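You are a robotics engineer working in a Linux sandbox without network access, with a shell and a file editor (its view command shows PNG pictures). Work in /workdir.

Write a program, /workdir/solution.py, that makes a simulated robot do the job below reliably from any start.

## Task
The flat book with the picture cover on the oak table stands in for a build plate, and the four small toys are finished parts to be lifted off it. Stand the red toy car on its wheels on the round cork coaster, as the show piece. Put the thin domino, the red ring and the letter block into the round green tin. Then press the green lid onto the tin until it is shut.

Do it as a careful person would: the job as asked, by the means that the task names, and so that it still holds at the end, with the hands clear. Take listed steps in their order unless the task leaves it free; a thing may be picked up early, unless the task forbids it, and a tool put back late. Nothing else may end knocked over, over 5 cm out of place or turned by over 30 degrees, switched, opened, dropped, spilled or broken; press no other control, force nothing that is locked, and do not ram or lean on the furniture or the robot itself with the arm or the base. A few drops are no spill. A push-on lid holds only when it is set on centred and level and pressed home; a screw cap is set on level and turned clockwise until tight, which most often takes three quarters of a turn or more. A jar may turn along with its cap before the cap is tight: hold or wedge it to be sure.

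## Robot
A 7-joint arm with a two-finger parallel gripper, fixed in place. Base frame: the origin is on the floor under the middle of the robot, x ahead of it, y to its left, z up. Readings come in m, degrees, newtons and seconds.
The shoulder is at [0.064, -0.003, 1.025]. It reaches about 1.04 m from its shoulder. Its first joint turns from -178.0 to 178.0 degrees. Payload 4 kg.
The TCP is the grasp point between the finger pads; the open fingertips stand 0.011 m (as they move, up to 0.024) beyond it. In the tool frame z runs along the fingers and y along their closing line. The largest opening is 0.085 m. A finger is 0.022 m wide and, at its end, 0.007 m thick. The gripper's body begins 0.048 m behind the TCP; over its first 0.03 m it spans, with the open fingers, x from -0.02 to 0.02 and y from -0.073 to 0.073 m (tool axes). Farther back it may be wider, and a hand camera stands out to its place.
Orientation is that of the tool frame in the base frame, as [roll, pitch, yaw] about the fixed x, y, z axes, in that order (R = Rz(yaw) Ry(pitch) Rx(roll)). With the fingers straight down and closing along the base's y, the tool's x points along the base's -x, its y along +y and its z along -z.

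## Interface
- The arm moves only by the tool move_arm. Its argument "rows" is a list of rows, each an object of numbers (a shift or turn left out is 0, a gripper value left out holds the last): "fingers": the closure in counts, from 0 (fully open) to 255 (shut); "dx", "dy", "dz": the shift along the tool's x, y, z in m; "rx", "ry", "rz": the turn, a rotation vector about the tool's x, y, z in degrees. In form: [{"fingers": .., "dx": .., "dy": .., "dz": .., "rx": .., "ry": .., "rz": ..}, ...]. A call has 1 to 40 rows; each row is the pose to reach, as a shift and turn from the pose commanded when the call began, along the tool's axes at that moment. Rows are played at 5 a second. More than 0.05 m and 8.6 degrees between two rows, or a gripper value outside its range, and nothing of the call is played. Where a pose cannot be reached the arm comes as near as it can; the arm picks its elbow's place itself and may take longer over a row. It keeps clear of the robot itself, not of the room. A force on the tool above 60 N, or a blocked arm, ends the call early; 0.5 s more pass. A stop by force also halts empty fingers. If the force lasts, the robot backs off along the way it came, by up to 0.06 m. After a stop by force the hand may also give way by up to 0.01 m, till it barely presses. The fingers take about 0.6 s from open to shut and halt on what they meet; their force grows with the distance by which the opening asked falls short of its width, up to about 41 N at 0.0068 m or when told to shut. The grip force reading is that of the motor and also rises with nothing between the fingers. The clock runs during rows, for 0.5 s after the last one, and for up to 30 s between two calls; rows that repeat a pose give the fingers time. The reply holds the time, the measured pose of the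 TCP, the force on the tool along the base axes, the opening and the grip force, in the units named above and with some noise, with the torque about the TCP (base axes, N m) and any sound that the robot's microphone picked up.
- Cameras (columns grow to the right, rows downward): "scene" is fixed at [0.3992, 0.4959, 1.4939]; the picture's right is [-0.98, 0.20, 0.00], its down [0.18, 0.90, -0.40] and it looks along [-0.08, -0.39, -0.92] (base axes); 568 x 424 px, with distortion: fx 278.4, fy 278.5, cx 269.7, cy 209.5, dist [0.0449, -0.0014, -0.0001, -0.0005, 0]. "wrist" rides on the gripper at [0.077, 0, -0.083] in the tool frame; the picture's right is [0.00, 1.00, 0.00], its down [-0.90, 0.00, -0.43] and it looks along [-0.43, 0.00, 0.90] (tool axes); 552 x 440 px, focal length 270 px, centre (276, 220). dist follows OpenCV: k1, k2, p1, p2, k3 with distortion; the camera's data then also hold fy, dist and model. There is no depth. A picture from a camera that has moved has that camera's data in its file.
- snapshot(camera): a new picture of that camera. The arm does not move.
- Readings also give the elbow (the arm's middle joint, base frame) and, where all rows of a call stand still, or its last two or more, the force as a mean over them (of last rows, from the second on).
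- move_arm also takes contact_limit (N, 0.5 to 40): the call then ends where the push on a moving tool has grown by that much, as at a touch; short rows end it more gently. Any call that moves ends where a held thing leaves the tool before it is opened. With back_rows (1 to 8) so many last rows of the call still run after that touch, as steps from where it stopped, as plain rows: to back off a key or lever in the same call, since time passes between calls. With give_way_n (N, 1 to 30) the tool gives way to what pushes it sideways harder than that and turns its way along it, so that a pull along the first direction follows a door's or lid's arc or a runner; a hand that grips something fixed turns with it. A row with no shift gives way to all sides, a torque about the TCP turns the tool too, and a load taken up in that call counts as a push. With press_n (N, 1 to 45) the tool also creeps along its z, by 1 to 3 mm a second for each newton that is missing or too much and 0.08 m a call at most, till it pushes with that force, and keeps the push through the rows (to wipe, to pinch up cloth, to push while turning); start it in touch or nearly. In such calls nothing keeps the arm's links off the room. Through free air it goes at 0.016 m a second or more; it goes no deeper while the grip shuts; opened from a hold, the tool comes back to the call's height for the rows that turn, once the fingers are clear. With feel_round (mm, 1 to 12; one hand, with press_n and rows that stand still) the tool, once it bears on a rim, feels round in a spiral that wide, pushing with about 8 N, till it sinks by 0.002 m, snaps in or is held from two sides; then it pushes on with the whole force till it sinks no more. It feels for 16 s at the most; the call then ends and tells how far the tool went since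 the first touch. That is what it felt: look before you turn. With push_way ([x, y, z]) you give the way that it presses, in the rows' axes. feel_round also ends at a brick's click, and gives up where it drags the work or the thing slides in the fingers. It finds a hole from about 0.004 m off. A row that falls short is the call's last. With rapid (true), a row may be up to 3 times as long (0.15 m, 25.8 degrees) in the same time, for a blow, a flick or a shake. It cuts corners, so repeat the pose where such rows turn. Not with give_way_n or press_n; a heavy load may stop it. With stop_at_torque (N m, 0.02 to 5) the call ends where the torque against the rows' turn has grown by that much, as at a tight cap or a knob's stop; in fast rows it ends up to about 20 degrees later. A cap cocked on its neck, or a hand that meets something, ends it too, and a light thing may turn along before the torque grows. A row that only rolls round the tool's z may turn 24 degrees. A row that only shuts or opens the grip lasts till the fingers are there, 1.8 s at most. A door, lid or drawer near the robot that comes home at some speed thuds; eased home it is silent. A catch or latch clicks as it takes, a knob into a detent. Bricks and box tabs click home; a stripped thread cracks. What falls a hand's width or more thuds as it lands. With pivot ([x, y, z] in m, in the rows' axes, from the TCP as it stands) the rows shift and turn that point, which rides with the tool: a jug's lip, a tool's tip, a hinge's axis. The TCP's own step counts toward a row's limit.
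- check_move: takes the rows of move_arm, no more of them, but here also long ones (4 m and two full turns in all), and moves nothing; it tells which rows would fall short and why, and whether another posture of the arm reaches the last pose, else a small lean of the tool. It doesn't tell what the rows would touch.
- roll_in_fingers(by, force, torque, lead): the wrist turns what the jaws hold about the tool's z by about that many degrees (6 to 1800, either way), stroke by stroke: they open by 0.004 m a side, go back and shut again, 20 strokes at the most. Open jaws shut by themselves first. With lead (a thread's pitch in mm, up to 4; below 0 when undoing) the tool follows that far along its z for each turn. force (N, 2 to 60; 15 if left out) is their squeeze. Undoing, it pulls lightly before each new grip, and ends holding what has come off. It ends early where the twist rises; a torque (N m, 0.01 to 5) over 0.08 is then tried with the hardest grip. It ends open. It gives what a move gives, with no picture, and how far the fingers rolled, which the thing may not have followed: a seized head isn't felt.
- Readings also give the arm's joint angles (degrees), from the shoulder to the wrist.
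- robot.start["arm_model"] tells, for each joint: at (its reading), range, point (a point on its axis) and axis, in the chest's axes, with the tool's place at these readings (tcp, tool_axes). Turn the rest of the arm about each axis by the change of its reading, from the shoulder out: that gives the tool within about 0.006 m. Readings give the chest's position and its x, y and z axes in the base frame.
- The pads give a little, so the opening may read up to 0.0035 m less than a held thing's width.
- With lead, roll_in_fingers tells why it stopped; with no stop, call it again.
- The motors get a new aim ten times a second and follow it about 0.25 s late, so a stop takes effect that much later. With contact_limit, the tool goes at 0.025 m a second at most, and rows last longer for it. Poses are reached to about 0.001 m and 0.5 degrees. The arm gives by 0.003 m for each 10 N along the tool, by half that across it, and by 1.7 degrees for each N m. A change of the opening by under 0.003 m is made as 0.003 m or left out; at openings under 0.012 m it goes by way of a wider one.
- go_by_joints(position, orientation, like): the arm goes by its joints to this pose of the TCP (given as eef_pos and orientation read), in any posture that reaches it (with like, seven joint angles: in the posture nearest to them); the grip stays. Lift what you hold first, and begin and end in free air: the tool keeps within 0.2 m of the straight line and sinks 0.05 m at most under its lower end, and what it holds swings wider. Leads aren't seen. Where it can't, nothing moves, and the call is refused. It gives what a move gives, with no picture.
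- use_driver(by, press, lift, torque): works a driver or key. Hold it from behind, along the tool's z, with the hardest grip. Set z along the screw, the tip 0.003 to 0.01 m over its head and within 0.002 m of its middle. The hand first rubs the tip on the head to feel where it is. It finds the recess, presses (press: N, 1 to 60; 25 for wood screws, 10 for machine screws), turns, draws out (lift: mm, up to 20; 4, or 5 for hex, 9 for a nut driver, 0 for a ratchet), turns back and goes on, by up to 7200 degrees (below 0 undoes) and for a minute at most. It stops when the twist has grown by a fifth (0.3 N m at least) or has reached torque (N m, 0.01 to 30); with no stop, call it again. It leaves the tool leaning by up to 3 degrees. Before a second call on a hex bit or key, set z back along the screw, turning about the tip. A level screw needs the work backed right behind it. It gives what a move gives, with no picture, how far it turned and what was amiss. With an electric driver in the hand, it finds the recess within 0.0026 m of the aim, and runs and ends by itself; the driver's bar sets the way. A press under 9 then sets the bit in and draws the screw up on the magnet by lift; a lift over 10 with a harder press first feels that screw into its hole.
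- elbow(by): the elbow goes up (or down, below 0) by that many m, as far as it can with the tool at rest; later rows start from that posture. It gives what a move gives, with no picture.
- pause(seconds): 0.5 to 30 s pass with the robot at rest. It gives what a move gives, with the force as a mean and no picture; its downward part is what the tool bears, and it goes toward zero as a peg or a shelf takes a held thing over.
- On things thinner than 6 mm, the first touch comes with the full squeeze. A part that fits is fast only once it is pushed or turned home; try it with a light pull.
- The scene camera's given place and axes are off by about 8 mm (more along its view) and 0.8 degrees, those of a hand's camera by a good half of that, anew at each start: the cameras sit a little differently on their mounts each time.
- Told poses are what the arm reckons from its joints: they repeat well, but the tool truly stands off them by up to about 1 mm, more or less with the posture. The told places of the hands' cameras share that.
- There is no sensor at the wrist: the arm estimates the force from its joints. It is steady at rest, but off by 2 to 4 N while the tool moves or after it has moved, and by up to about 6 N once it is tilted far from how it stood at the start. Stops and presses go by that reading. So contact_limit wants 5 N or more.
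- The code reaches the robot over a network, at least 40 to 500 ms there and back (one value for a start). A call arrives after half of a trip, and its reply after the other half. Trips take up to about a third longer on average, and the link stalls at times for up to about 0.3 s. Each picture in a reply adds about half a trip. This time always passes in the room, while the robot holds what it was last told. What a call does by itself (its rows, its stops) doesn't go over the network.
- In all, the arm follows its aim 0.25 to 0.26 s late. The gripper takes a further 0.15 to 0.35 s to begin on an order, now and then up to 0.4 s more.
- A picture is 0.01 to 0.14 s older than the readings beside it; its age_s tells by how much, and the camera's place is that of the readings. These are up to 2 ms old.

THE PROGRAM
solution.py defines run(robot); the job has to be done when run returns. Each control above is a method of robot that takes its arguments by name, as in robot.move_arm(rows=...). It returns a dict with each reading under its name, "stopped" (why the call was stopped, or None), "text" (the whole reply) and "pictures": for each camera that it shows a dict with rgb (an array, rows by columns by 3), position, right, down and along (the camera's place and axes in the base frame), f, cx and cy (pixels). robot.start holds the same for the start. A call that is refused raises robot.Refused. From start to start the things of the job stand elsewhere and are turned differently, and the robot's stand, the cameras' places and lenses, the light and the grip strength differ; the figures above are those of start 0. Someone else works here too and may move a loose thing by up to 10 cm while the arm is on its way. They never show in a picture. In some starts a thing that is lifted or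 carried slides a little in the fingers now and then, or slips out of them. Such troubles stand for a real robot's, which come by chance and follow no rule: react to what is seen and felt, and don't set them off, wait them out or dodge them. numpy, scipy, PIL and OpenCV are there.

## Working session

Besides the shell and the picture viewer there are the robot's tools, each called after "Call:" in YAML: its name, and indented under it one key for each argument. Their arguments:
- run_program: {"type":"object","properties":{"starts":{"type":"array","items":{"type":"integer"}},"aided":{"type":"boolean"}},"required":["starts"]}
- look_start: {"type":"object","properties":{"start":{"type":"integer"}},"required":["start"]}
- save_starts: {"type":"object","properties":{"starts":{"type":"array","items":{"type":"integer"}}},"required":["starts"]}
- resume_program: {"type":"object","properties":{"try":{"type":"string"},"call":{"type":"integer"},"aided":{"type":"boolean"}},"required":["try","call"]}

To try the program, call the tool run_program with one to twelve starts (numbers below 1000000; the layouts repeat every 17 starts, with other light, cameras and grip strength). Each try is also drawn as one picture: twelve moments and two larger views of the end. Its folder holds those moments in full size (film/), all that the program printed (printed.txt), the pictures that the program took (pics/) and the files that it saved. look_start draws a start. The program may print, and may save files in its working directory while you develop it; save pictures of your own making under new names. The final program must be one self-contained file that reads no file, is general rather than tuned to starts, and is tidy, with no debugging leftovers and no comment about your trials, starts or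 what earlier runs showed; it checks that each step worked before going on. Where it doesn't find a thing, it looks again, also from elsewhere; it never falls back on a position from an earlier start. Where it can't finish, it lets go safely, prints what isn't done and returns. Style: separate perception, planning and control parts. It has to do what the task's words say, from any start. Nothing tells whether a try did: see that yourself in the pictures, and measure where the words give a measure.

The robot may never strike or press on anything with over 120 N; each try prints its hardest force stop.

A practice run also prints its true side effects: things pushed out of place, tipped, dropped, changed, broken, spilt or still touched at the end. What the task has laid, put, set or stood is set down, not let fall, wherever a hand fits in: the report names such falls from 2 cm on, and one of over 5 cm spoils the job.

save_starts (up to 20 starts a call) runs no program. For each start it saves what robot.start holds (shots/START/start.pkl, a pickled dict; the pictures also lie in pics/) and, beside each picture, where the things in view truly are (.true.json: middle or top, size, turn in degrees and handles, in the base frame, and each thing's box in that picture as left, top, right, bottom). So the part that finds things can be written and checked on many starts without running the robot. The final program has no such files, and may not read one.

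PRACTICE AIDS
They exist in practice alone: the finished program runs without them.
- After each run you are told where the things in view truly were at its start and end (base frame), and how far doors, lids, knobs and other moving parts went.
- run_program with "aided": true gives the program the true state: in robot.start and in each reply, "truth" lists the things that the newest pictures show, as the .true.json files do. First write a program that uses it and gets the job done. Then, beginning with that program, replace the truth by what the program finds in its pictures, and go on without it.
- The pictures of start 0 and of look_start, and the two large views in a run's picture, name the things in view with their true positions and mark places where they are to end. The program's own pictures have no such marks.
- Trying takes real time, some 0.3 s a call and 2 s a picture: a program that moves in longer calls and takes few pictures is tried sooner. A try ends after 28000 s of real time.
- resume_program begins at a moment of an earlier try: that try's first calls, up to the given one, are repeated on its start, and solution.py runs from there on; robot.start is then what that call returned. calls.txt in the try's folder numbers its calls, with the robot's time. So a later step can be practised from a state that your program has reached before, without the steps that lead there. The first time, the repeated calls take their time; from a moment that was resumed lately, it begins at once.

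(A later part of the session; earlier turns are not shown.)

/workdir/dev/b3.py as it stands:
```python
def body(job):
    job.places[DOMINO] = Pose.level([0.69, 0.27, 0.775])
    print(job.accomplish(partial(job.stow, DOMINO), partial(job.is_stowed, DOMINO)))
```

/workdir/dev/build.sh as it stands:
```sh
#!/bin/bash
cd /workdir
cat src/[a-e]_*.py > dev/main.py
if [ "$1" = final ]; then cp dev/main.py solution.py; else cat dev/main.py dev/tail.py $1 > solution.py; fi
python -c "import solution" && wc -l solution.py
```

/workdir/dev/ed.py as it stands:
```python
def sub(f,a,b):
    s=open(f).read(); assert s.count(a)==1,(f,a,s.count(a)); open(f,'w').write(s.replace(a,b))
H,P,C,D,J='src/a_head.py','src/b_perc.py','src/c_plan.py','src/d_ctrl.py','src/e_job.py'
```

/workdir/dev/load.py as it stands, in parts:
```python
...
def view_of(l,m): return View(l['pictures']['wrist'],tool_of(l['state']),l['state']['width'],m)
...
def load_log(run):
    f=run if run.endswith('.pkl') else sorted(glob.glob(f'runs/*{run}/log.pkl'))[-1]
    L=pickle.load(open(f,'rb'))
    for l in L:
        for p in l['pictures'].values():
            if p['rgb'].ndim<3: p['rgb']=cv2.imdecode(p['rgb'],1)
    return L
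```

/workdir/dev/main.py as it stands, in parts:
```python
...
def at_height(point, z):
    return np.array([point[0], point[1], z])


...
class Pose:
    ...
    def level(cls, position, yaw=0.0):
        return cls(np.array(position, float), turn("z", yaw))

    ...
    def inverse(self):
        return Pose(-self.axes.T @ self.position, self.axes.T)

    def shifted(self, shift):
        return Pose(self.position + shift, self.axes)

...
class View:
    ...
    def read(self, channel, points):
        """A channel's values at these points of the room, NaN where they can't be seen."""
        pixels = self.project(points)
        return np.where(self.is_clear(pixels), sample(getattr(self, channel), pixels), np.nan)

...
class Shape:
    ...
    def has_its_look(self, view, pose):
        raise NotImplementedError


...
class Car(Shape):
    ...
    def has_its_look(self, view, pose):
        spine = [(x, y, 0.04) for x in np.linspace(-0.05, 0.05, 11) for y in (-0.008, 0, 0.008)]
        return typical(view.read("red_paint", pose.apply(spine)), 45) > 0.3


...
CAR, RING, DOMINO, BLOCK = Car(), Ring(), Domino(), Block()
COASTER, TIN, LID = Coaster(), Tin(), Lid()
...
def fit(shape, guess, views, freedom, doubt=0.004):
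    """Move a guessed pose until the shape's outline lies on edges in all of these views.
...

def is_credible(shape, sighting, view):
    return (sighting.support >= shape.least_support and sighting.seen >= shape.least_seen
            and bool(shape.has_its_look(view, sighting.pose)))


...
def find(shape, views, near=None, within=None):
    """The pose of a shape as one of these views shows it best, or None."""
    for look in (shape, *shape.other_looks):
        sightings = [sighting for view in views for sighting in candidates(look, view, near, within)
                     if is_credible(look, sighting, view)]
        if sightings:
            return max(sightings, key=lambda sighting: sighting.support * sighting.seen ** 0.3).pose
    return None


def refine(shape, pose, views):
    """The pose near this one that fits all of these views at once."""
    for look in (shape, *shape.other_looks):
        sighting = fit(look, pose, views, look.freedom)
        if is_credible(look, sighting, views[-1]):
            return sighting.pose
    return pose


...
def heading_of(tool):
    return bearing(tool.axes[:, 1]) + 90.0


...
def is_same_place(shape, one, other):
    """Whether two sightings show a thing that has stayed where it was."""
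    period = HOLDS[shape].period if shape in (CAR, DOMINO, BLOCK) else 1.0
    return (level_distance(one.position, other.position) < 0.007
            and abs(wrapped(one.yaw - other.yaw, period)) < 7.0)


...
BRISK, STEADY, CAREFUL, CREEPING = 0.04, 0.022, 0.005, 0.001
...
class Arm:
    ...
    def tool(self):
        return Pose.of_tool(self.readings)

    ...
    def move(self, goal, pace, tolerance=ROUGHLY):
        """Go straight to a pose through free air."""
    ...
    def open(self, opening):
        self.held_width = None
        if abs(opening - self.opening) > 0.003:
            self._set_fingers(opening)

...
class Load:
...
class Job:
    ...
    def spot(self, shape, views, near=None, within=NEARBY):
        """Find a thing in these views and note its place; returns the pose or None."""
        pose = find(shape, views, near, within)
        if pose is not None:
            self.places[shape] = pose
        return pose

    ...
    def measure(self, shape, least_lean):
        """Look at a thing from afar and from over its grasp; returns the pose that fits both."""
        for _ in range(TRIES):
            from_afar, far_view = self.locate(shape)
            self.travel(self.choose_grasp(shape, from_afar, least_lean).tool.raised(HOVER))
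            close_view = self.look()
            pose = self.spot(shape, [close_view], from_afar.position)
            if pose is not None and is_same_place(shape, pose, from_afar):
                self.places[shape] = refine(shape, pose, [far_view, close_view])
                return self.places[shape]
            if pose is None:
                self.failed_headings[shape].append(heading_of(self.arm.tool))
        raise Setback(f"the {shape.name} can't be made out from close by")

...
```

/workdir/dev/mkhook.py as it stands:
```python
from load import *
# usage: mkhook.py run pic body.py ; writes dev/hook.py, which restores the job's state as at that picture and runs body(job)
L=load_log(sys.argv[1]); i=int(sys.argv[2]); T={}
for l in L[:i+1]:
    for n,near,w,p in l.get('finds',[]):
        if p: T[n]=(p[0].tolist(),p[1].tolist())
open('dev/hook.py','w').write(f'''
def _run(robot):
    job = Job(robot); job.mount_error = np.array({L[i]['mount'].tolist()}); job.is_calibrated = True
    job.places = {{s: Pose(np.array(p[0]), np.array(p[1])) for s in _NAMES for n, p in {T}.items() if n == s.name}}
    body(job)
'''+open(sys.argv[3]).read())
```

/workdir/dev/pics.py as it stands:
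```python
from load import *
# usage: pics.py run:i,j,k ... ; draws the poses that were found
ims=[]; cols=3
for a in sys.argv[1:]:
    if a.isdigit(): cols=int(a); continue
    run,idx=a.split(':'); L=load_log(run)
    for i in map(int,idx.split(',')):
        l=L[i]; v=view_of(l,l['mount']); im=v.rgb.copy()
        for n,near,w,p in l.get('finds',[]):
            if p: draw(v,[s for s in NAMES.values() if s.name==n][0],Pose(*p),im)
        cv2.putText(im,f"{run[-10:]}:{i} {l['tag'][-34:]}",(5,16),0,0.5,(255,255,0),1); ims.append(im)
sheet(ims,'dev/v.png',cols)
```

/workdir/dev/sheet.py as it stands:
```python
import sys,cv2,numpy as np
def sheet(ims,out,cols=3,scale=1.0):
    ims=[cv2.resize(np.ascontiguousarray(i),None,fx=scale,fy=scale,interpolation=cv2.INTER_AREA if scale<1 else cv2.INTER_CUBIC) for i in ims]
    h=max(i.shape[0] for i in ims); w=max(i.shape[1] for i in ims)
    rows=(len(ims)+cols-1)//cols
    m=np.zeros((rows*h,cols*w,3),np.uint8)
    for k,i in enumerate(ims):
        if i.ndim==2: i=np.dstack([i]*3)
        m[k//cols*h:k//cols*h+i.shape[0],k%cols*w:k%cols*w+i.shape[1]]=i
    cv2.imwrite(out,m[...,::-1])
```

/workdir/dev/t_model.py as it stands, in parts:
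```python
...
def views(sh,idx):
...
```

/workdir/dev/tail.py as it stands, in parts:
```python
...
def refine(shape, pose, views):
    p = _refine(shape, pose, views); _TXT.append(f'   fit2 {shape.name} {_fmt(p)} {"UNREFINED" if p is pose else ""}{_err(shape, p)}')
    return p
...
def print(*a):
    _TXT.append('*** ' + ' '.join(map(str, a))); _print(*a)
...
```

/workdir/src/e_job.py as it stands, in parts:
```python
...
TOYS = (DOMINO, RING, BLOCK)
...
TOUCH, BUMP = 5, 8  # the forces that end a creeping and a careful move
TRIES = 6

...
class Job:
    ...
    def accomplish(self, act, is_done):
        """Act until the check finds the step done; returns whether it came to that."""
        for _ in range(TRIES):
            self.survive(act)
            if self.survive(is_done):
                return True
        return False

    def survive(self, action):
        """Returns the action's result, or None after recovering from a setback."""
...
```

View /workdir/dev/v.png

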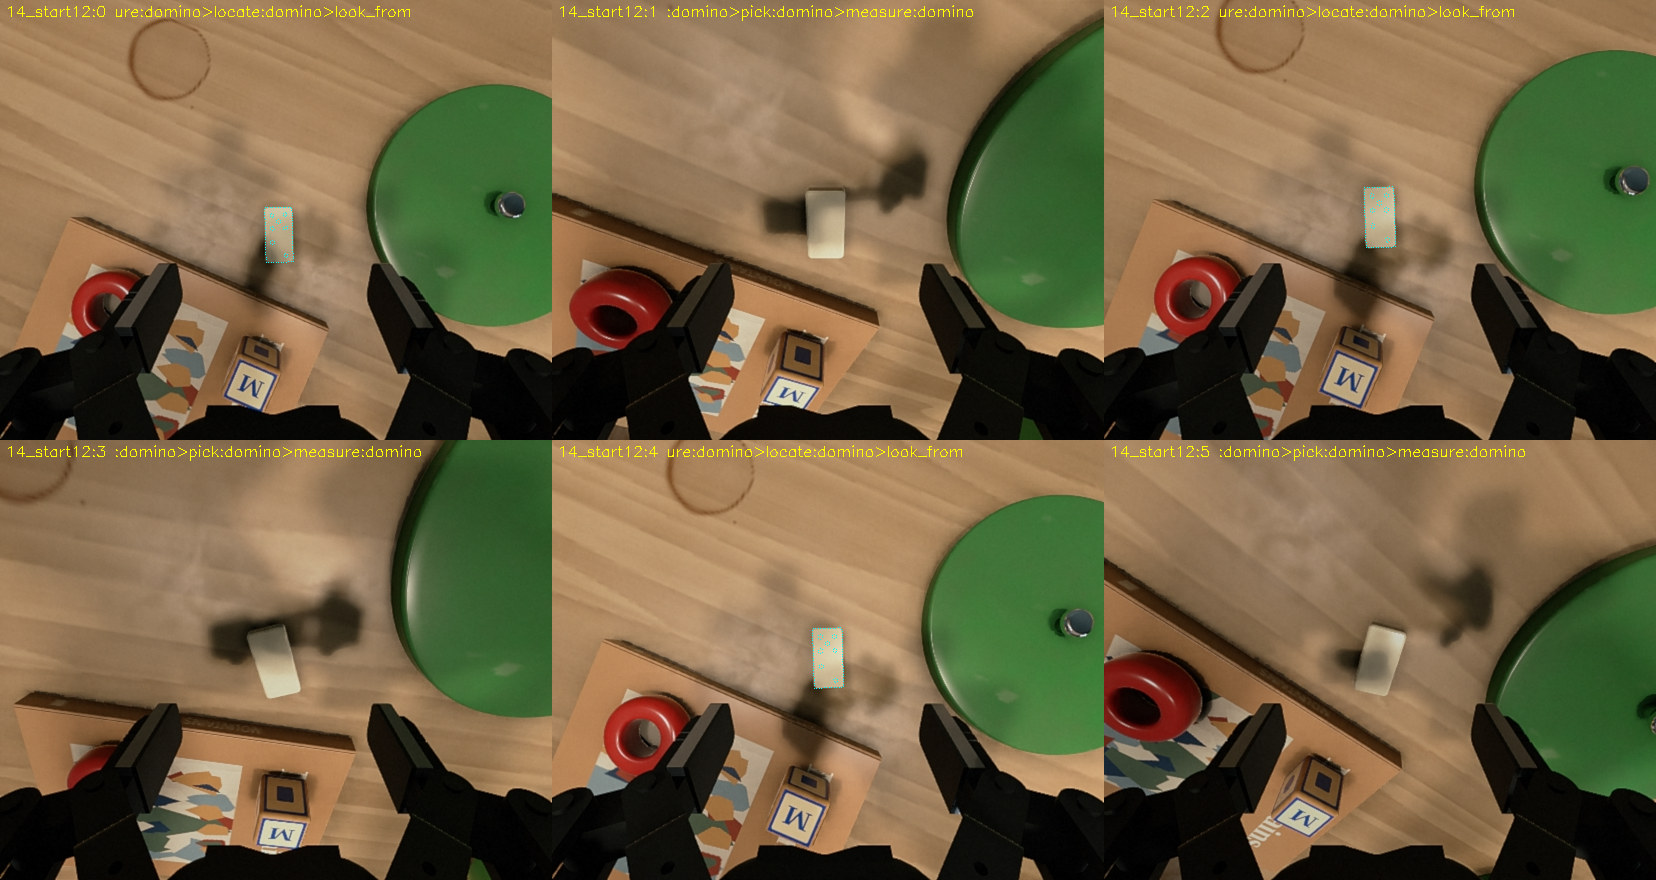

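```bash
cd /workdir && cat dev/load.py | head -60; cat > dev/t6.py <<'EOF'
from load import *
L=load_log('014_start12')
for i in range(1,12,2):
    l=L[i]; v=view_of(l,l['mount']); p=Pose(*L[i-1]['finds'][0][3])
    for look in (DOMINO, DOMINO.other_looks[0]):
        s=fit(look,p,[view_of(L[i-1],l['mount']),v],look.freedom)
        print(i,type(look).__name__,s.pose.position.round(4),round(s.pose.yaw,1),round(s.support,2),round(s.seen,2))
EOF
cd dev && python t6.py 2>&1 || (cd .. && python dev/t6.py)
```

```text
import pickle,sys,glob,time,types,os
sys.path.insert(0,'dev')
import numpy as np
np.set_printoptions(suppress=True,linewidth=200,precision=4)
src=''.join(open(f).read() for f in sorted(glob.glob('src/[a-e]_*.py')))
open('dev/main.py','w').write(src)
from main import *
from sheet import sheet
NAMES={'toy car':CAR,'red ring':RING,'domino':DOMINO,'letter block':BLOCK,'coaster':COASTER,'games tin':TIN,'lid':LID}
def tool_of(s): return Pose(np.array(s['eef_pos']),Rotation.from_euler('xyz',s['orientation'],degrees=True).as_matrix())
def view_of(l,m): return View(l['pictures']['wrist'],tool_of(l['state']),l['state']['width'],m)
def truth_of(l):
    T={}
    for t in l.get('truth',[]):
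        if t['name'] in NAMES and 'size' in t and not(t['name']=='lid' and t['size'][0]<0.19):
            sh=NAMES[t['name']]; top=t['foot_top_z'][1]
            z=t['centre'][2]-{'toy car':0.036,'red ring':0.011}.get(t['name'],sh.height/2)
            T[sh]=(Pose.level([t['centre'][0],t['centre'][1],z],t['yaw']),t['tilt'])
    return T
def draw(v,shape,pose,im=None,col=(0,255,255)):
    im=v.rgb.copy() if im is None else im
    pts,_=silhouette(shape,pose,v)
    for p in v.project(pose.apply(pts)).round().astype(int):
        if 0<=p[0]<im.shape[1] and 0<=p[1]<im.shape[0]: im[p[1],p[0]]=col
    return im
def load_log(run):
    f=run if run.endswith('.pkl') else sorted(glob.glob(f'runs/*{run}/log.pkl'))[-1]
    L=pickle.load(open(f,'rb'))
    for l in L:
        for p in l['pictures'].values():
            if p['rgb'].ndim<3: p['rgb']=cv2.imdecode(p['rgb'],1)
    return L
Traceback (most recent call last):
  File "/workdir/dev/t6.py", line 1, in <module>
    from load import *
  File "/workdir/dev/load.py", line 6, in <module>
    open('dev/main.py','w').write(src)
    ~~~~^^^^^^^^^^^^^^^^^^^
FileNotFoundError: [Errno 2] No such file or directory: 'dev/main.py'
1 Domino [0.6786 0.2624 0.7588] 25.2 0.67 1.0
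1 DominoBack [0.6785 0.2624 0.7585] 25.2 1.0 1.0
3 Domino [0.6781 0.262  0.7581] 24.9 0.66 1.0
3 DominoBack [0.6781 0.262  0.7581] 25.0 0.99 1.0
5 Domino [0.6782 0.2623 0.7576] 25.3 0.63 1.0
5 DominoBack [0.6782 0.2623 0.7576] 25.3 0.96 1.0
7 Domino [0.6782 0.2621 0.7579] 25.4 0.68 1.0
7 DominoBack [0.6781 0.2622 0.758 ] 25.3 1.0 1.0
9 Domino [0.6782 0.262  0.7579] 24.7 0.65 1.0
9 DominoBack [0.6783 0.262  0.758 ] 24.7 0.99 1.0
11 Domino [0.6783 0.2622 0.7577] 25.6 0.69 1.0
11 DominoBack [0.6783 0.2622 0.7576] 25.5 1.0 1.0
```

```bash
cd /workdir && python - <<'EOF'
import sys; sys.path.insert(0,'dev')
from ed import *
sub(P,'''def is_credible(shape, sighting, view):
    return (sighting.support >= shape.least_support and sighting.seen >= shape.least_seen
            and bool(shape.has_its_look(view, sighting.pose)))
''','''def outline_shows(shape, sighting):
    return sighting.support >= shape.least_support and sighting.seen >= shape.least_seen
''')
sub(P,'''                     if is_credible(look, sighting, view)]''','''                     if outline_shows(look, sighting) and look.has_its_look(view, sighting.pose)]''')
sub(P,'''    """The pose near this one that fits all of these views at once."""
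    for look in (shape, *shape.other_looks):
        sighting = fit(look, pose, views, look.freedom)
        if is_credible(look, sighting, views[-1]):
            return sighting.pose
    return pose
''','''    """The pose near this one that fits all of these views at once, or None."""
    for look in (shape, *shape.other_looks):
        sighting = fit(look, pose, views, look.freedom)
        if outline_shows(look, sighting):
            return sighting.pose
    return None
''')
sub(J,'''            pose = self.spot(shape, [close_view], from_afar.position)
            if pose is not None and is_same_place(shape, pose, from_afar):
                self.places[shape] = refine(shape, pose, [far_view, close_view])
                return self.places[shape]
            if pose is None:
                self.failed_headings[shape].append(heading_of(self.arm.tool))
''','''            seen = self.spot(shape, [close_view], from_afar.position)
            if seen and not is_same_place(shape, seen, from_afar):
                continue
            pose = refine(shape, seen or from_afar, [far_view, close_view]) or seen
            if pose and is_same_place(shape, pose, from_afar):
                self.places[shape] = pose
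                return pose
            self.failed_headings[shape].append(heading_of(self.arm.tool))
''')
sub('dev/tail.py','''{"UNREFINED" if p is pose else ""}''','''{"UNREFINED" if p is None else ""}''')
EOF
grep -n is_credible -r src dev/*.py | grep -v main.py; python dev/mkhook.py 008_start12 15 dev/b3.py && dev/build.sh dev/hook.py
```

```text
dev/bench.py:25:            rec=[(s.support,s.seen,bool(sh.has_its_look(v,s.pose)),is_credible(sh,s,v),p is not None and level_distance(s.pose.position,p.position)<(0.025 if sh not in(TIN,LID) else 0.012),None if p is None else np.r_[(s.pose.position-p.position)*1000,wrapped(s.pose.yaw-p.yaw,per)],(s.pose.position,s.pose.axes)) for s in C]
1477 solution.py
```

Call:
resume_program:
  try: "013_start12"
  call: 71
  aided: true

```text
start 12: the program ran to its end; ended at 172 s after 28 calls; force stops 0; side effects: none; picture: runs/015_start12/film.png
truly, at the start (base frame, m): toy car middle [0.48, 0.275, 0.811], turned 90.0 degrees; coaster middle [0.433, 0.513, 0.763], turned -41.0 degrees; red ring middle [0.575, 0.36, 0.786], turned 90.0 degrees; games tin middle [0.505, -0.072, 0.802], turned -53.0 degrees; letter block middle [0.575, 0.24, 0.792], turned 90.0 degrees; domino middle [0.48, 0.385, 0.779], turned 90.0 degrees; rear axle of the toy car middle [0.48, 0.239, 0.791], turned to -0.0 degrees (shut 0.0, open 360.0); front axle of the toy car middle [0.48, 0.311, 0.791], turned to -0.0 degrees (shut 0.0, open 360.0); book middle [0.53, 0.31, 0.767], turned 90.0 degrees; lid middle [0.77, 0.11, 0.777], turned 90.0 degrees
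truly, at the end (base frame, m): toy car middle [0.435, 0.514, 0.802], turned 54.0 degrees; coaster middle [0.433, 0.513, 0.763], turned -41.0 degrees; red ring middle [0.575, 0.36, 0.786], turned 90.0 degrees; games tin middle [0.505, -0.072, 0.802], turned -53.0 degrees; letter block middle [0.575, 0.24, 0.792], turned 90.0 degrees; domino middle [0.552, -0.08, 0.768], turned 171.0 degrees; teaspoon middle [0.74, -0.09, 0.767], turned 170.0 degrees; right table drawer middle [0.56, -0.05, 0.65], slid to 0.0 (shut 0.0, open 0.33); mug middle [0.75, -0.21, 0.807], turned -120.0 degrees; mug middle [0.75, -0.37, 0.807], turned -70.0 degrees; lid middle [0.77, 0.11, 0.777], turned 90.0 degrees
truly, parts that move: rear axle of the toy car turns from 0 (shut) to 360 (open) degrees: -0 at the start, -0 to 0.6 on the way, 0.6 at the end; front axle of the toy car turns from 0 (shut) to 360 (open) degrees: -0 at the start, -1.4 to -0 on the way, -1.4 at the end; right table drawer slides from 0 (shut) to 330 (open) mm: 0 at the start, 0 to 0 on the way, 0 at the end
True
```

```bash
cd /workdir && sed -i 's/is_credible(sh,s,v)/outline_shows(sh,s) and bool(sh.has_its_look(v,s.pose))/' dev/bench.py; grep -n 'shut_tin' runs/008_start12/log.txt | cut -c1-200 | tail -22; sed -n 120,130p runs/008_start12/calls.txt
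cat > dev/b4.py <<'EOF'
GAP = 0.125
def body(job):
    a = job.arm
    tin, lid = job.places[TIN], job.places.pop(LID)
    for t in TOYS: job.places.pop(t, None)
    job.lid_origin = Pose(at_height(a.tool.position, 0.776), a.tool.axes)
    way = (lid.position - tin.position) * [1, 1, 0]; way /= np.linalg.norm(way)
    a.move(Pose(at_height(tin.position + GAP * way, a.tool.position[2]), a.tool.axes), STEADY)
    a.open(0.045); a.robot.pause(seconds=2.0)
    job.places[LID] = Pose.level(at_height(a.tool.position, 0.775))
    job.survive(job.recover)
    print(job.survive(job.tin_is_shut))
    print(job.accomplish(job.shut_tin, job.tin_is_shut))
EOF
python dev/mkhook.py 008_start12 30 dev/b4.py && sed -i 's/^TRIES = 6/TRIES = 6/' src/e_job.py && echo 'TRIES = 2' >> dev/hook.py && dev/build.sh dev/hook.py
```

```text
148: 202.8 shut_tin>approach:tin>travel n3  p=[0.483, -0.0702, 0.9406] h=-9.4 t=20.3 F=[-1.5, 0.9, -0.9] w=0.0853 
149:PIC 27 shut_tin>approach:tin
151: 205.6 shut_tin>pick:lid>measure:lid>locate:lid>look_from>travel n9  p=[0.7407, 0.1043, 0.8914] h=8.9 t=24.8 F=[-1.0, 1.1, -0.7] w=0.0853 
152:PIC 28 shut_tin>pick:lid>measure:lid>locate:lid>look_from
154: 207.4 shut_tin>pick:lid>measure:lid>travel n4  p=[0.7695, 0.1094, 0.8513] h=8.6 t=5.0 F=[-0.9, 0.3, -0.2] w=0.0853 
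155:PIC 29 shut_tin>pick:lid>measure:lid
158: 209.1 shut_tin>pick:lid n2  p=[0.7695, 0.1093, 0.8515] h=8.8 t=5.0 F=[-0.9, 0.2, 0.0] w=0.0452 ['mean force: [-0.94, 0.23, -0.03]']
159: 210.0 shut_tin>pick:lid>travel n2  p=[0.7689, 0.1094, 0.8529] h=8.7 t=5.4 F=[0.2, 1.4, -0.5] w=0.0452 
160: 212.8 shut_tin>pick:lid>straddle:lid n11 contact_limit=8 p=[0.7682, 0.1092, 0.8076] h=8.7 t=5.4 F=[-0.1, 0.8, 1.6] w=0.0452 
161: 214.7 shut_tin>pick:lid>straddle:lid n7 contact_limit=5 p=[0.7684, 0.1093, 0.8025] h=8.7 t=5.4 F=[-1.5, 1.0, 2.1] w=0.0452 
162:PIC 30 shut_tin>pick:lid>has_moved:lid
164: 216.4 shut_tin>pick:lid n2  p=[0.7687, 0.1092, 0.8036] h=8.7 t=5.5 F=[0.0, 0.8, 3.7] w=0.02 ['mean force: [-0.72, 0.75, 2.95]']
165: 218.0 shut_tin>pick:lid n5  p=[0.7695, 0.1082, 0.8326] h=8.7 t=5.4 F=[0.2, 0.6, -3.2] w=0.02 
166: 219.6 shut_tin>travel n5  p=[0.7693, 0.1085, 0.906] h=8.7 t=5.2 F=[-0.6, 1.1, -1.5] w=0.02 
167: 223.3 shut_tin>travel n16  p=[0.5053, -0.0731, 0.91] h=-9.0 t=4.7 F=[1.0, 1.8, -1.7] w=0.02 
168:PIC 31 shut_tin>regard_load
170: 225.2 shut_tin>lower n6 contact_limit=8 p=[0.5059, -0.0727, 0.8897] h=-9.5 t=4.8 F=[-0.8, 2.2, -0.4] w=0.02 
171: 229.3 shut_tin>lower n23 contact_limit=5 p=[0.5054, -0.0721, 0.876] h=-9.4 t=5.2 F=[-1.2, 1.8, 0.8] w=0.02 ["stopped in row 18: the force on the tool changed by as much as was asked; the commande
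172: 231.9 shut_tin n10 press_n=15 p=[0.5053, -0.0722, 0.8746] h=-9.4 t=4.9 F=[-6.4, 2.7, 14.3] w=0.02 ['mean force: [-5.8, 2.45, 12.98]', 'heard: snap']
173: 234.4 shut_tin n10 press_n=4 p=[0.5054, -0.0722, 0.8746] h=-9.4 t=4.8 F=[-1.3, 0.9, 3.5] w=0.02 ['mean force: [-2.81, 0.66, 3.41]']
174: 235.8 shut_tin>release:lid n2  p=[0.5052, -0.0721, 0.8739] h=-9.4 t=4.8 F=[0.3, 0.5, 1.1] w=0.0461 ['mean force: [-0.04, 0.58, 1.65]']
175: 237.1 shut_tin>release:lid n4  p=[0.5062, -0.0725, 0.9335] h=-9.4 t=4.8 F=[-0.7, 1.2, -0.5] w=0.0461 
120 212.8 s move_arm
121 214.7 s move_arm
122 214.8 s snapshot
123 216.4 s move_arm
124 218.0 s move_arm
125 219.6 s move_arm
126 223.3 s move_arm
127 223.3 s snapshot
128 225.2 s move_arm
129 229.3 s move_arm
130 231.9 s move_arm
1488 solution.py
```

Call:
resume_program:
  try: "008_start12"
  call: 125
  aided: true

```text
start 12: the program ran to its end; ended at 266 s after 33 calls; force stops 0; side effects: none; picture: runs/016_start12/film.png
truly, at the start (base frame, m): toy car middle [0.48, 0.275, 0.811], turned 90.0 degrees; coaster middle [0.433, 0.513, 0.763], turned -41.0 degrees; red ring middle [0.575, 0.36, 0.786], turned 90.0 degrees; games tin middle [0.505, -0.072, 0.802], turned -53.0 degrees; letter block middle [0.575, 0.24, 0.792], turned 90.0 degrees; domino middle [0.48, 0.385, 0.779], turned 90.0 degrees; rear axle of the toy car middle [0.48, 0.239, 0.791], turned to -0.0 degrees (shut 0.0, open 360.0); front axle of the toy car middle [0.48, 0.311, 0.791], turned to -0.0 degrees (shut 0.0, open 360.0); book middle [0.53, 0.31, 0.767], turned 90.0 degrees; lid middle [0.77, 0.11, 0.777], turned 90.0 degrees
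truly, at the end (base frame, m): toy car middle [0.435, 0.514, 0.802], turned 54.0 degrees; coaster middle [0.433, 0.513, 0.763], turned -41.0 degrees; games tin middle [0.507, -0.072, 0.802], turned -54.0 degrees; lid middle [0.507, -0.072, 0.848], turned 77.0 degrees; teaspoon middle [0.74, -0.09, 0.767], turned 170.0 degrees; right table drawer middle [0.56, -0.05, 0.65], slid to 0.0 (shut 0.0, open 0.33); mug middle [0.75, -0.21, 0.807], turned -120.0 degrees; mug middle [0.75, -0.37, 0.807], turned -70.0 degrees; book middle [0.53, 0.31, 0.767], turned 90.0 degrees
truly, parts that move: rear axle of the toy car turns from 0 (shut) to 360 (open) degrees: -0 at the start, -0 to -0 on the way, -0 at the end; front axle of the toy car turns from 0 (shut) to 360 (open) degrees: -0 at the start, -0 to -0 on the way, -0 at the end; right table drawer slides from 0 (shut) to 330 (open) mm: 0 at the start, 0 to 0 on the way, 0 at the end
False
True
```

```bash
cd /workdir && cat runs/016_start12/log.txt | cut -c1-200; python dev/pics.py 016_start12:0,1,2,3,4,5
```

```text
 222.2  n10  p=[0.6092, -0.0015, 0.9059] h=8.7 t=5.2 F=[0.6, 1.9, -1.9] w=0.02 
 223.6  n2  p=[0.6093, -0.0015, 0.906] h=8.7 t=5.2 F=[0.5, 1.7, -0.6] w=0.0452 ['mean force: [0.57, 1.76, -0.94]']
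 226.1  n0  p=[0.6093, -0.0015, 0.9059] h=8.7 t=5.2 F=[0.6, 1.8, -0.6] w=0.0452 ['mean force: [0.56, 1.73, -0.61]']
 227.1 recover n2  p=[0.6095, -0.0023, 0.9165] h=8.7 t=5.2 F=[-0.6, 0.2, -1.1] w=0.0452 
 228.4 tin_is_shut n2  p=[0.6093, -0.002, 0.9162] h=8.7 t=5.2 F=[-1.0, 0.9, -1.3] w=0.0853 ['mean force: [-0.92, 0.71, -1.28]']
*** False
 230.0 shut_tin>locate:lid>look_from>reaches>travel n5  p=[0.5756, -0.0008, 0.9122] h=-0.2 t=25.0 F=[0.1, 0.5, 0.0] w=0.0853 
PIC 0 shut_tin>locate:lid>look_from
   find lid [0.5875, -0.0195, 0.8114] yaw -7.6 tilt 23.0 err [-29.5, -21.5, 3.4] tyaw 95.0 ttilt 30 (0.2s)
 231.4 shut_tin>pick:lid>measure:lid>locate:lid>look_from>reaches>travel n3  p=[0.5542, -0.0179, 0.9477] h=-2.1 t=24.7 F=[-0.1, 1.2, 0.2] w=0.0853 
PIC 1 shut_tin>pick:lid>measure:lid>locate:lid>look_from
   find lid [0.6114, -0.0027, 0.8085] yaw -2.1 tilt 30.2 err [-5.6, -4.7, 0.5] tyaw 95.0 ttilt 30 (0.2s)
 234.2 shut_tin>pick:lid>measure:lid>travel n9  p=[0.6283, 0.0097, 0.8963] h=7.3 t=26.0 F=[-0.8, 3.3, 1.1] w=0.0853 
PIC 2 shut_tin>pick:lid>measure:lid
   find lid [0.6103, -0.0026, 0.8112] yaw 0.7 tilt 30.0 err [-6.7, -4.6, 3.2] tyaw 95.0 ttilt 30 (0.1s)
   fit2 lid [0.6111, -0.0022, 0.8112] yaw -3.0 tilt 31.0  err [-5.9, -4.2, 3.2] tyaw 95.0 ttilt 30
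 235.8 shut_tin>pick:lid n2  p=[0.6282, 0.0096, 0.8961] h=7.3 t=26.0 F=[-1.1, 3.0, 1.0] w=0.0452 ['mean force: [-1.04, 2.98, 1.05]']
 236.8 shut_tin>pick:lid>travel n2  p=[0.6285, 0.0099, 0.8981] h=7.6 t=26.8 F=[0.7, 2.5, 1.4] w=0.0452 
 239.3 shut_tin>pick:lid>straddle:lid n10 contact_limit=8 p=[0.6275, 0.011, 0.8531] h=8.1 t=26.9 F=[-0.9, 0.8, 2.3] w=0.0452 
 241.1 shut_tin>pick:lid>straddle:lid n6 contact_limit=5 p=[0.6275, 0.0098, 0.8483] h=7.6 t=27.1 F=[-0.2, 3.0, 1.5] w=0.0452 
PIC 3 shut_tin>pick:lid>has_moved:lid
   find lid [0.61, -0.003, 0.811] yaw -4.5 tilt 29.0 err [-7.0, -5.0, 3.0] tyaw 95.0 ttilt 30 (0.2s)
 242.7 shut_tin>pick:lid n2  p=[0.6276, 0.01, 0.8484] h=7.5 t=27.0 F=[-0.2, 3.2, 1.4] w=0.0212 ['mean force: [-0.11, 3.21, 1.46]']
 244.2 shut_tin>pick:lid n5  p=[0.6279, 0.0101, 0.8783] h=7.5 t=27.0 F=[-0.1, 2.1, -1.1] w=0.0212 
 245.8 shut_tin>travel n5  p=[0.6275, 0.0094, 0.9518] h=7.5 t=27.0 F=[0.3, 2.1, -0.7] w=0.0212 
 248.0 shut_tin>travel n8  p=[0.5059, -0.0718, 0.9522] h=-9.3 t=4.8 F=[1.6, 2.4, -3.0] w=0.0212 
 249.2 shut_tin>travel n3  p=[0.5048, -0.0733, 0.9097] h=-9.2 t=5.1 F=[0.8, 0.9, -1.0] w=0.0212 
PIC 4 shut_tin>regard_load
   fit1 lid [0.5054, -0.0737, 0.8664] yaw -11.7 tilt 1.7 sup 1.00 seen 0.69 guess [0.5061, -0.0734, 0.8671] yaw -12.0 tilt 0.1 err [0.4, -0.7, 0.4] tyaw 78.0 ttilt 1
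 250.2 shut_tin>lower n2  p=[0.5073, -0.0724, 0.9096] h=-9.1 t=3.8 F=[-1.2, 0.3, -1.0] w=0.0212 
 252.0 shut_tin>lower n6 contact_limit=8 p=[0.5075, -0.0721, 0.8895] h=-9.1 t=3.1 F=[-1.7, 2.0, 0.0] w=0.0212 
 256.0 shut_tin>lower n36 contact_limit=5 p=[0.507, -0.072, 0.8755] h=-9.6 t=3.8 F=[-1.9, 1.4, 0.6] w=0.0212 ["stopped in row 17: the force on the tool changed by as much as was asked; the commanded p
 258.6 shut_tin n10 press_n=15 p=[0.5067, -0.0722, 0.8744] h=-9.6 t=3.9 F=[-4.7, 2.1, 15.0] w=0.0212 ['mean force: [-4.24, 1.9, 12.58]', 'heard: snap']
 261.1 shut_tin n10 press_n=4 p=[0.5067, -0.0722, 0.8744] h=-9.6 t=3.7 F=[-0.9, 1.2, 3.2] w=0.0212 ['mean force: [-1.28, 1.23, 3.76]']
 262.5 shut_tin>release:lid n2  p=[0.5069, -0.0719, 0.8734] h=-9.6 t=3.7 F=[0.1, 1.1, 0.7] w=0.0455 ['mean force: [-0.1, 1.13, 1.32]']
 263.8 shut_tin>release:lid n4  p=[0.5071, -0.0724, 0.9338] h=-9.6 t=3.8 F=[0.6, 1.5, -0.3] w=0.0455 
 265.2 tin_is_shut n2  p=[0.5072, -0.0724, 0.9337] h=-9.6 t=3.4 F=[-0.5, 1.7, -0.7] w=0.0853 ['mean force: [-0.32, 1.72, -0.6]']
 266.4 tin_is_shut>locate:lid>look_from>reaches>travel n3  p=[0.4917, -0.0699, 0.972] h=-9.2 t=15.3 F=[-0.9, 1.0, -1.0] w=0.0853 
PIC 5 tin_is_shut>locate:lid>look_from
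   find lid [0.5072, -0.0729, 0.8287] yaw 0.2 tilt 0.5 err [0.2, -0.9, -2.3] tyaw 77.0 ttilt 0 (0.2s)
*** True
```

View /workdir/dev/v.png

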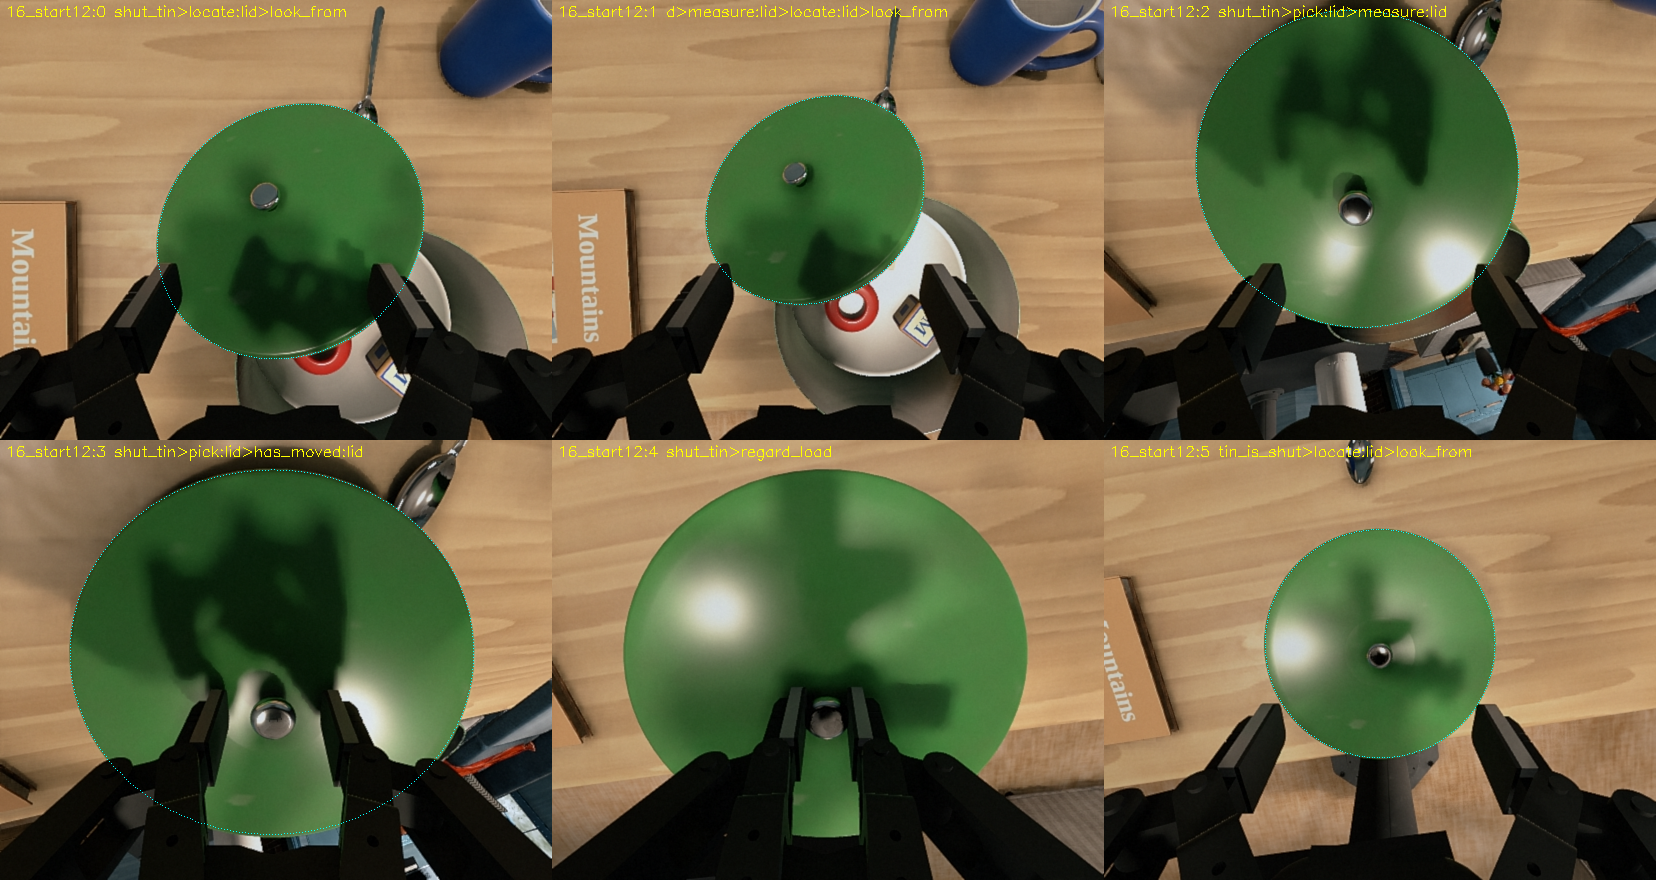

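```bash
cd /workdir && sed -i 's/^GAP = .*/GAP = 0.04/' dev/b4.py && python dev/mkhook.py 008_start12 30 dev/b4.py && echo 'TRIES = 3' >> dev/hook.py && dev/build.sh dev/hook.py
```

```text
1488 solution.py
```

Call:
resume_program:
  try: "008_start12"
  call: 125
  aided: true

```text
start 12: the program ran to its end; ended at 265 s after 32 calls; force stops 0; side effects: none; picture: runs/017_start12/film.png
truly, at the start (base frame, m): toy car middle [0.48, 0.275, 0.811], turned 90.0 degrees; coaster middle [0.433, 0.513, 0.763], turned -41.0 degrees; red ring middle [0.575, 0.36, 0.786], turned 90.0 degrees; games tin middle [0.505, -0.072, 0.802], turned -53.0 degrees; letter block middle [0.575, 0.24, 0.792], turned 90.0 degrees; domino middle [0.48, 0.385, 0.779], turned 90.0 degrees; rear axle of the toy car middle [0.48, 0.239, 0.791], turned to -0.0 degrees (shut 0.0, open 360.0); front axle of the toy car middle [0.48, 0.311, 0.791], turned to -0.0 degrees (shut 0.0, open 360.0); book middle [0.53, 0.31, 0.767], turned 90.0 degrees; lid middle [0.77, 0.11, 0.777], turned 90.0 degrees
truly, at the end (base frame, m): toy car middle [0.435, 0.514, 0.802], turned 54.0 degrees; coaster middle [0.433, 0.513, 0.763], turned -41.0 degrees; games tin middle [0.507, -0.072, 0.802], turned -54.0 degrees; lid middle [0.507, -0.072, 0.848], turned 86.0 degrees; teaspoon middle [0.74, -0.09, 0.767], turned 170.0 degrees; right table drawer middle [0.56, -0.05, 0.65], slid to 0.0 (shut 0.0, open 0.33); mug middle [0.75, -0.21, 0.807], turned -120.0 degrees; mug middle [0.75, -0.37, 0.807], turned -70.0 degrees; book middle [0.53, 0.31, 0.767], turned 90.0 degrees
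truly, parts that move: rear axle of the toy car turns from 0 (shut) to 360 (open) degrees: -0 at the start, -0 to -0 on the way, -0 at the end; front axle of the toy car turns from 0 (shut) to 360 (open) degrees: -0 at the start, -0 to -0 on the way, -0 at the end; right table drawer slides from 0 (shut) to 330 (open) mm: 0 at the start, 0 to 0 on the way, 0 at the end
False
True
```

```bash
cd /workdir && grep -v '^ *[0-9]' runs/017_start12/log.txt | cut -c1-200; grep heard runs/017_start12/log.txt | cut -c1-250
```

```text
*** False
PIC 0 shut_tin>locate:lid>look_from
   find lid [0.5308, -0.0579, 0.8404] yaw -4.2 tilt 4.6 err [-12.2, -7.9, 0.4] tyaw 90.0 ttilt 10 (0.2s)
PIC 1 shut_tin>pick:lid>measure:lid>locate:lid>look_from
   find lid [0.5379, -0.0524, 0.8397] yaw -12.3 tilt 5.6 err [-5.1, -2.4, -0.3] tyaw 90.0 ttilt 10 (0.2s)
PIC 2 shut_tin>pick:lid>measure:lid
   find lid [0.54, -0.0515, 0.8399] yaw 3.2 tilt 9.7 err [-3.0, -1.5, -0.1] tyaw 90.0 ttilt 10 (0.1s)
   fit2 lid [0.54, -0.0515, 0.8404] yaw 1.8 tilt 9.6  err [-3.0, -1.5, 0.4] tyaw 90.0 ttilt 10
PIC 3 shut_tin>pick:lid>has_moved:lid
   find lid [0.5402, -0.0518, 0.8403] yaw -7.4 tilt 9.1 err [-2.8, -1.8, 0.3] tyaw 90.0 ttilt 10 (0.2s)
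PIC 4 shut_tin>regard_load
   fit1 lid [0.5063, -0.0737, 0.866] yaw -0.3 tilt 0.3 sup 1.00 seen 0.70 guess [0.5069, -0.073, 0.8671] yaw -1.1 tilt 0.1 err [-0.7, -0.7, 0.0] tyaw 87.0 ttilt 1
PIC 5 tin_is_shut>locate:lid>look_from
   find lid [0.5073, -0.073, 0.8289] yaw -0.8 tilt 0.5 err [0.3, -1.0, -2.1] tyaw 86.0 ttilt 0 (0.2s)
*** True
 256.2 shut_tin n10 press_n=15 p=[0.5066, -0.0723, 0.8741] h=-9.5 t=0.1 F=[-6.0, 2.4, 13.9] w=0.0203 ['mean force: [-5.41, 2.17, 12.31]', 'heard: snap']
```

```bash
cd /workdir && cat > dev/b5.py <<'EOF'
def body(job):
    a = job.arm
    lid = job.places.pop(LID)
    for t in TOYS: job.places.pop(t, None)
    origin = Pose(at_height(a.tool.position, 0.8036), a.tool.axes)
    job.load = Load(LID, origin.inverse() @ lid, origin); a.held_width = 0.021
    job.survive(job.recover)
    approach = job.approach
    errors = [np.array([0.0, 0.009, 0]), np.array([0.005, 0.0, 0]), np.array([0.0, -0.003, 0])]
    def biased(shape, hand_for):
        p = approach(shape, hand_for)
        e = errors.pop(0) if errors else np.zeros(3)
        print('bias', e)
        return p.shifted(e)
    job.approach = biased
    print(job.accomplish(job.shut_tin, job.tin_is_shut))
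EOF
python dev/mkhook.py 008_start12 30 dev/b5.py && dev/build.sh dev/hook.py
```

```text
1490 solution.py
```

Call:
resume_program:
  try: "008_start12"
  call: 125
  aided: true

```text
start 12: the program ran to its end; ended at 414 s after 123 calls; force stops 0; side effects: none; picture: runs/018_start12/film.png
truly, at the start (base frame, m): toy car middle [0.48, 0.275, 0.811], turned 90.0 degrees; coaster middle [0.433, 0.513, 0.763], turned -41.0 degrees; red ring middle [0.575, 0.36, 0.786], turned 90.0 degrees; games tin middle [0.505, -0.072, 0.802], turned -53.0 degrees; letter block middle [0.575, 0.24, 0.792], turned 90.0 degrees; domino middle [0.48, 0.385, 0.779], turned 90.0 degrees; rear axle of the toy car middle [0.48, 0.239, 0.791], turned to -0.0 degrees (shut 0.0, open 360.0); front axle of the toy car middle [0.48, 0.311, 0.791], turned to -0.0 degrees (shut 0.0, open 360.0); book middle [0.53, 0.31, 0.767], turned 90.0 degrees; lid middle [0.77, 0.11, 0.777], turned 90.0 degrees
truly, at the end (base frame, m): toy car middle [0.435, 0.514, 0.802], turned 54.0 degrees; coaster middle [0.433, 0.513, 0.763], turned -41.0 degrees; games tin middle [0.506, -0.072, 0.802], turned -53.0 degrees; lid middle [0.506, -0.072, 0.848], turned 75.0 degrees; teaspoon middle [0.74, -0.09, 0.767], turned 170.0 degrees; right table drawer middle [0.56, -0.05, 0.65], slid to 0.0 (shut 0.0, open 0.33); mug middle [0.75, -0.21, 0.807], turned -120.0 degrees; mug middle [0.75, -0.37, 0.807], turned -70.0 degrees; book middle [0.53, 0.31, 0.767], turned 90.0 degrees
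truly, parts that move: rear axle of the toy car turns from 0 (shut) to 360 (open) degrees: -0 at the start, -0 to -0 on the way, -0 at the end; front axle of the toy car turns from 0 (shut) to 360 (open) degrees: -0 at the start, -0 to -0 on the way, -0 at the end; right table drawer slides from 0 (shut) to 330 (open) mm: 0 at the start, 0 to 0 on the way, 0 at the end
bias [0.    0.009 0.   ]
Setback: the lid does not slip over the rim.
bias [0.005 0.    0.   ]
Setback: the lid does not slip over the rim.
bias [ 0.    -0.003  0.   ]
Setback: the lid does not slip over the rim.
bias [0. 0. 0.]
True
```

```bash
cd /workdir && grep -E 'lower|press_n|\*\*\*|heard|find tin' runs/018_start12/log.txt | cut -c1-190
```

```text
 224.8 recover>lower n5 contact_limit=8 p=[0.7697, 0.1077, 0.817] h=8.7 t=5.2 F=[-0.6, 1.4, -0.4] w=0.02 
 228.4 recover>lower n35 contact_limit=5 p=[0.7691, 0.1075, 0.8072] h=8.6 t=5.3 F=[-0.1, 0.6, -0.4] w=0.02 ["stopped in row 15: the force on the tool changed by as much as was asked; the com
   find tin [0.5066, -0.073, 0.7602] yaw -0.2 tilt 0.0 err [1.6, -1.0, 0.7] tyaw -53.0 ttilt 0 (0.1s)
*** bias [0.    0.009 0.   ]
 259.2 shut_tin>lower n6 contact_limit=8 p=[0.5054, -0.0638, 0.8897] h=-8.0 t=4.6 F=[0.1, 0.6, -0.6] w=0.02 
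 260.9 shut_tin>lower n35 contact_limit=5 p=[0.5057, -0.0636, 0.8881] h=-8.0 t=4.7 F=[0.4, 0.9, 0.3] w=0.02 ["stopped in row 6: the force on the tool changed by as much as was asked; the com
*** Setback: the lid does not slip over the rim.
 269.6 recover>lower n5 contact_limit=8 p=[0.7688, 0.1078, 0.8166] h=8.6 t=5.4 F=[-0.2, 1.0, -0.1] w=0.02 
 273.8 recover>lower n35 contact_limit=5 p=[0.7693, 0.1072, 0.8035] h=8.2 t=5.2 F=[-0.2, 2.0, 0.9] w=0.02 ["stopped in row 18: the force on the tool changed by as much as was asked; the comm
   find tin [0.5067, -0.0729, 0.7602] yaw -0.1 tilt 0.0 err [1.7, -0.9, 0.7] tyaw -53.0 ttilt 0 (0.1s)
*** bias [0.005 0.    0.   ]
 305.8 shut_tin>lower n6 contact_limit=8 p=[0.5113, -0.0717, 0.8892] h=-9.0 t=5.0 F=[0.0, 1.3, -1.6] w=0.0209 
 307.5 shut_tin>lower n35 contact_limit=5 p=[0.5117, -0.0718, 0.8871] h=-9.0 t=4.9 F=[-0.4, -0.3, 0.3] w=0.0209 ["stopped in row 6: the force on the tool changed by as much as was asked; the
*** Setback: the lid does not slip over the rim.
 316.1 recover>lower n5 contact_limit=8 p=[0.7702, 0.1066, 0.8168] h=9.1 t=5.1 F=[0.4, 0.2, -1.1] w=0.0209 
 320.4 recover>lower n35 contact_limit=5 p=[0.77, 0.1068, 0.8036] h=9.1 t=5.1 F=[-0.6, 1.1, 1.9] w=0.0209 ["stopped in row 19: the force on the tool changed by as much as was asked; the comm
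   find tin [0.5066, -0.0731, 0.7602] yaw -1.5 tilt 0.0 err [1.6, -1.1, 0.7] tyaw -53.0 ttilt 0 (0.1s)
*** bias [ 0.    -0.003  0.   ]
 351.2 shut_tin>lower n2  p=[0.5079, -0.0763, 0.9103] h=-9.7 t=6.7 F=[-0.1, 0.7, -0.8] w=0.0203 
 352.8 shut_tin>lower n5 contact_limit=8 p=[0.5069, -0.0773, 0.8922] h=-9.8 t=6.9 F=[0.1, 0.9, 0.5] w=0.0203 
 354.9 shut_tin>lower n35 contact_limit=5 p=[0.5068, -0.0774, 0.89] h=-9.8 t=6.8 F=[-0.5, 0.8, 0.6] w=0.0203 ["stopped in row 7: the force on the tool changed by as much as was asked; the co
*** Setback: the lid does not slip over the rim.
 363.6 recover>lower n5 contact_limit=8 p=[0.7707, 0.1053, 0.8177] h=7.9 t=5.2 F=[-0.6, 1.6, -0.4] w=0.0203 
 366.4 recover>lower n35 contact_limit=5 p=[0.771, 0.1051, 0.812] h=8.0 t=5.4 F=[-0.2, 1.2, 1.9] w=0.0203 ["stopped in row 11: the force on the tool changed by as much as was asked; the comm
   find tin [0.5063, -0.0729, 0.7602] yaw 0.3 tilt 0.0 err [1.3, -0.9, 0.7] tyaw -53.0 ttilt 0 (0.1s)
*** bias [0. 0. 0.]
 397.2 shut_tin>lower n2  p=[0.5069, -0.0723, 0.9088] h=-9.5 t=4.2 F=[-1.0, 1.1, -1.6] w=0.0209 
 398.8 shut_tin>lower n5 contact_limit=8 p=[0.5062, -0.0716, 0.8908] h=-9.5 t=4.2 F=[0.0, 1.5, -0.1] w=0.0209 
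 402.9 shut_tin>lower n37 contact_limit=5 p=[0.5056, -0.0717, 0.8763] h=-9.5 t=5.0 F=[-1.9, 1.4, 0.9] w=0.0209 ["stopped in row 18: the force on the tool changed by as much as was asked; the
 405.5 shut_tin n10 press_n=15 p=[0.5053, -0.0718, 0.8747] h=-9.5 t=4.9 F=[-7.1, 3.7, 15.3] w=0.0209 ['mean force: [-6.07, 3.41, 12.61]', 'heard: snap']
 408.1 shut_tin n10 press_n=4 p=[0.5058, -0.072, 0.8747] h=-9.5 t=4.8 F=[-3.1, 2.9, 2.8] w=0.0209 ['mean force: [-3.39, 2.86, 3.53]']
*** True
```

```bash
cd /workdir && python - <<'EOF'
import glob,re,numpy as np
for f in sorted(glob.glob('runs/00[6789]*/log.txt')+glob.glob('runs/010*/log.txt')):
    L=open(f).read().split('\n'); t=l=None; pic=''
    for x in L:
        if x.startswith('PIC'): pic=x
        m=re.search(r'err \[(.*?)\]',x)
        if m and 'shut_tin>approach' in pic and 'find tin' in x: t=np.array(eval(m.group(1)))
        if m and 'regard_load' in pic: l=np.array(eval(m.group(1))); 
        if m and 'regard_load' in pic and t is not None: print(f[5:17],t,l,'rel',np.hypot(*(t-l)[:2]).round(1))
EOF
```

```text
007_start1/l [ 1.1 -0.   0.5] [-0.8 -0.5  0.3] rel 2.0
007_start10/ [1.9 0.7 0.5] [-0.   0.3 -0.4] rel 1.9
007_start16/ [1.  0.1 0.5] [-0.7  1.2  0.5] rel 2.0
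007_start25/ [ 0.7 -0.7  0.5] [-0.8 -1.   0.3] rel 1.5
007_start7/l [ 0.2 -0.3  0.5] [-1.3  0.8  0.7] rel 1.9
008_start1/l [ 1.1 -0.2  0.5] [-0.3  0.2  0.1] rel 1.5
008_start12/ [ 1.4 -1.   0.5] [ 0.1 -0.6  0. ] rel 1.4
008_start13/ [ 1.8 -0.5  0.5] [ 0.7 -0.5  0.8] rel 1.1
008_start14/ [1.3 0.5 0.4] [-1.1 -0.7 -0.1] rel 2.7
008_start15/ [0.5 0.6 0.4] [-1.7  0.1  0.6] rel 2.3
008_start19/ [ 0.  -0.3  0.5] [-1.7 -1.8  0.9] rel 2.3
008_start20/ [ 0.8 -1.   0.4] [-1.1  0.3 -0.7] rel 2.3
008_start21/ [ 0.6 -0.2  0.5] [-1.7 -0.4 -0.2] rel 2.3
008_start23/ [ 1.  -1.6  0.4] [-1.1 -1.1 -1.5] rel 2.2
008_start9/l [ 1.5 -0.5  0.5] [-0.6  0.4  0.6] rel 2.3
010_start11/ [ 1.3 -2.2  0.2] [-1.1 -2.4 -1.5] rel 2.4
```

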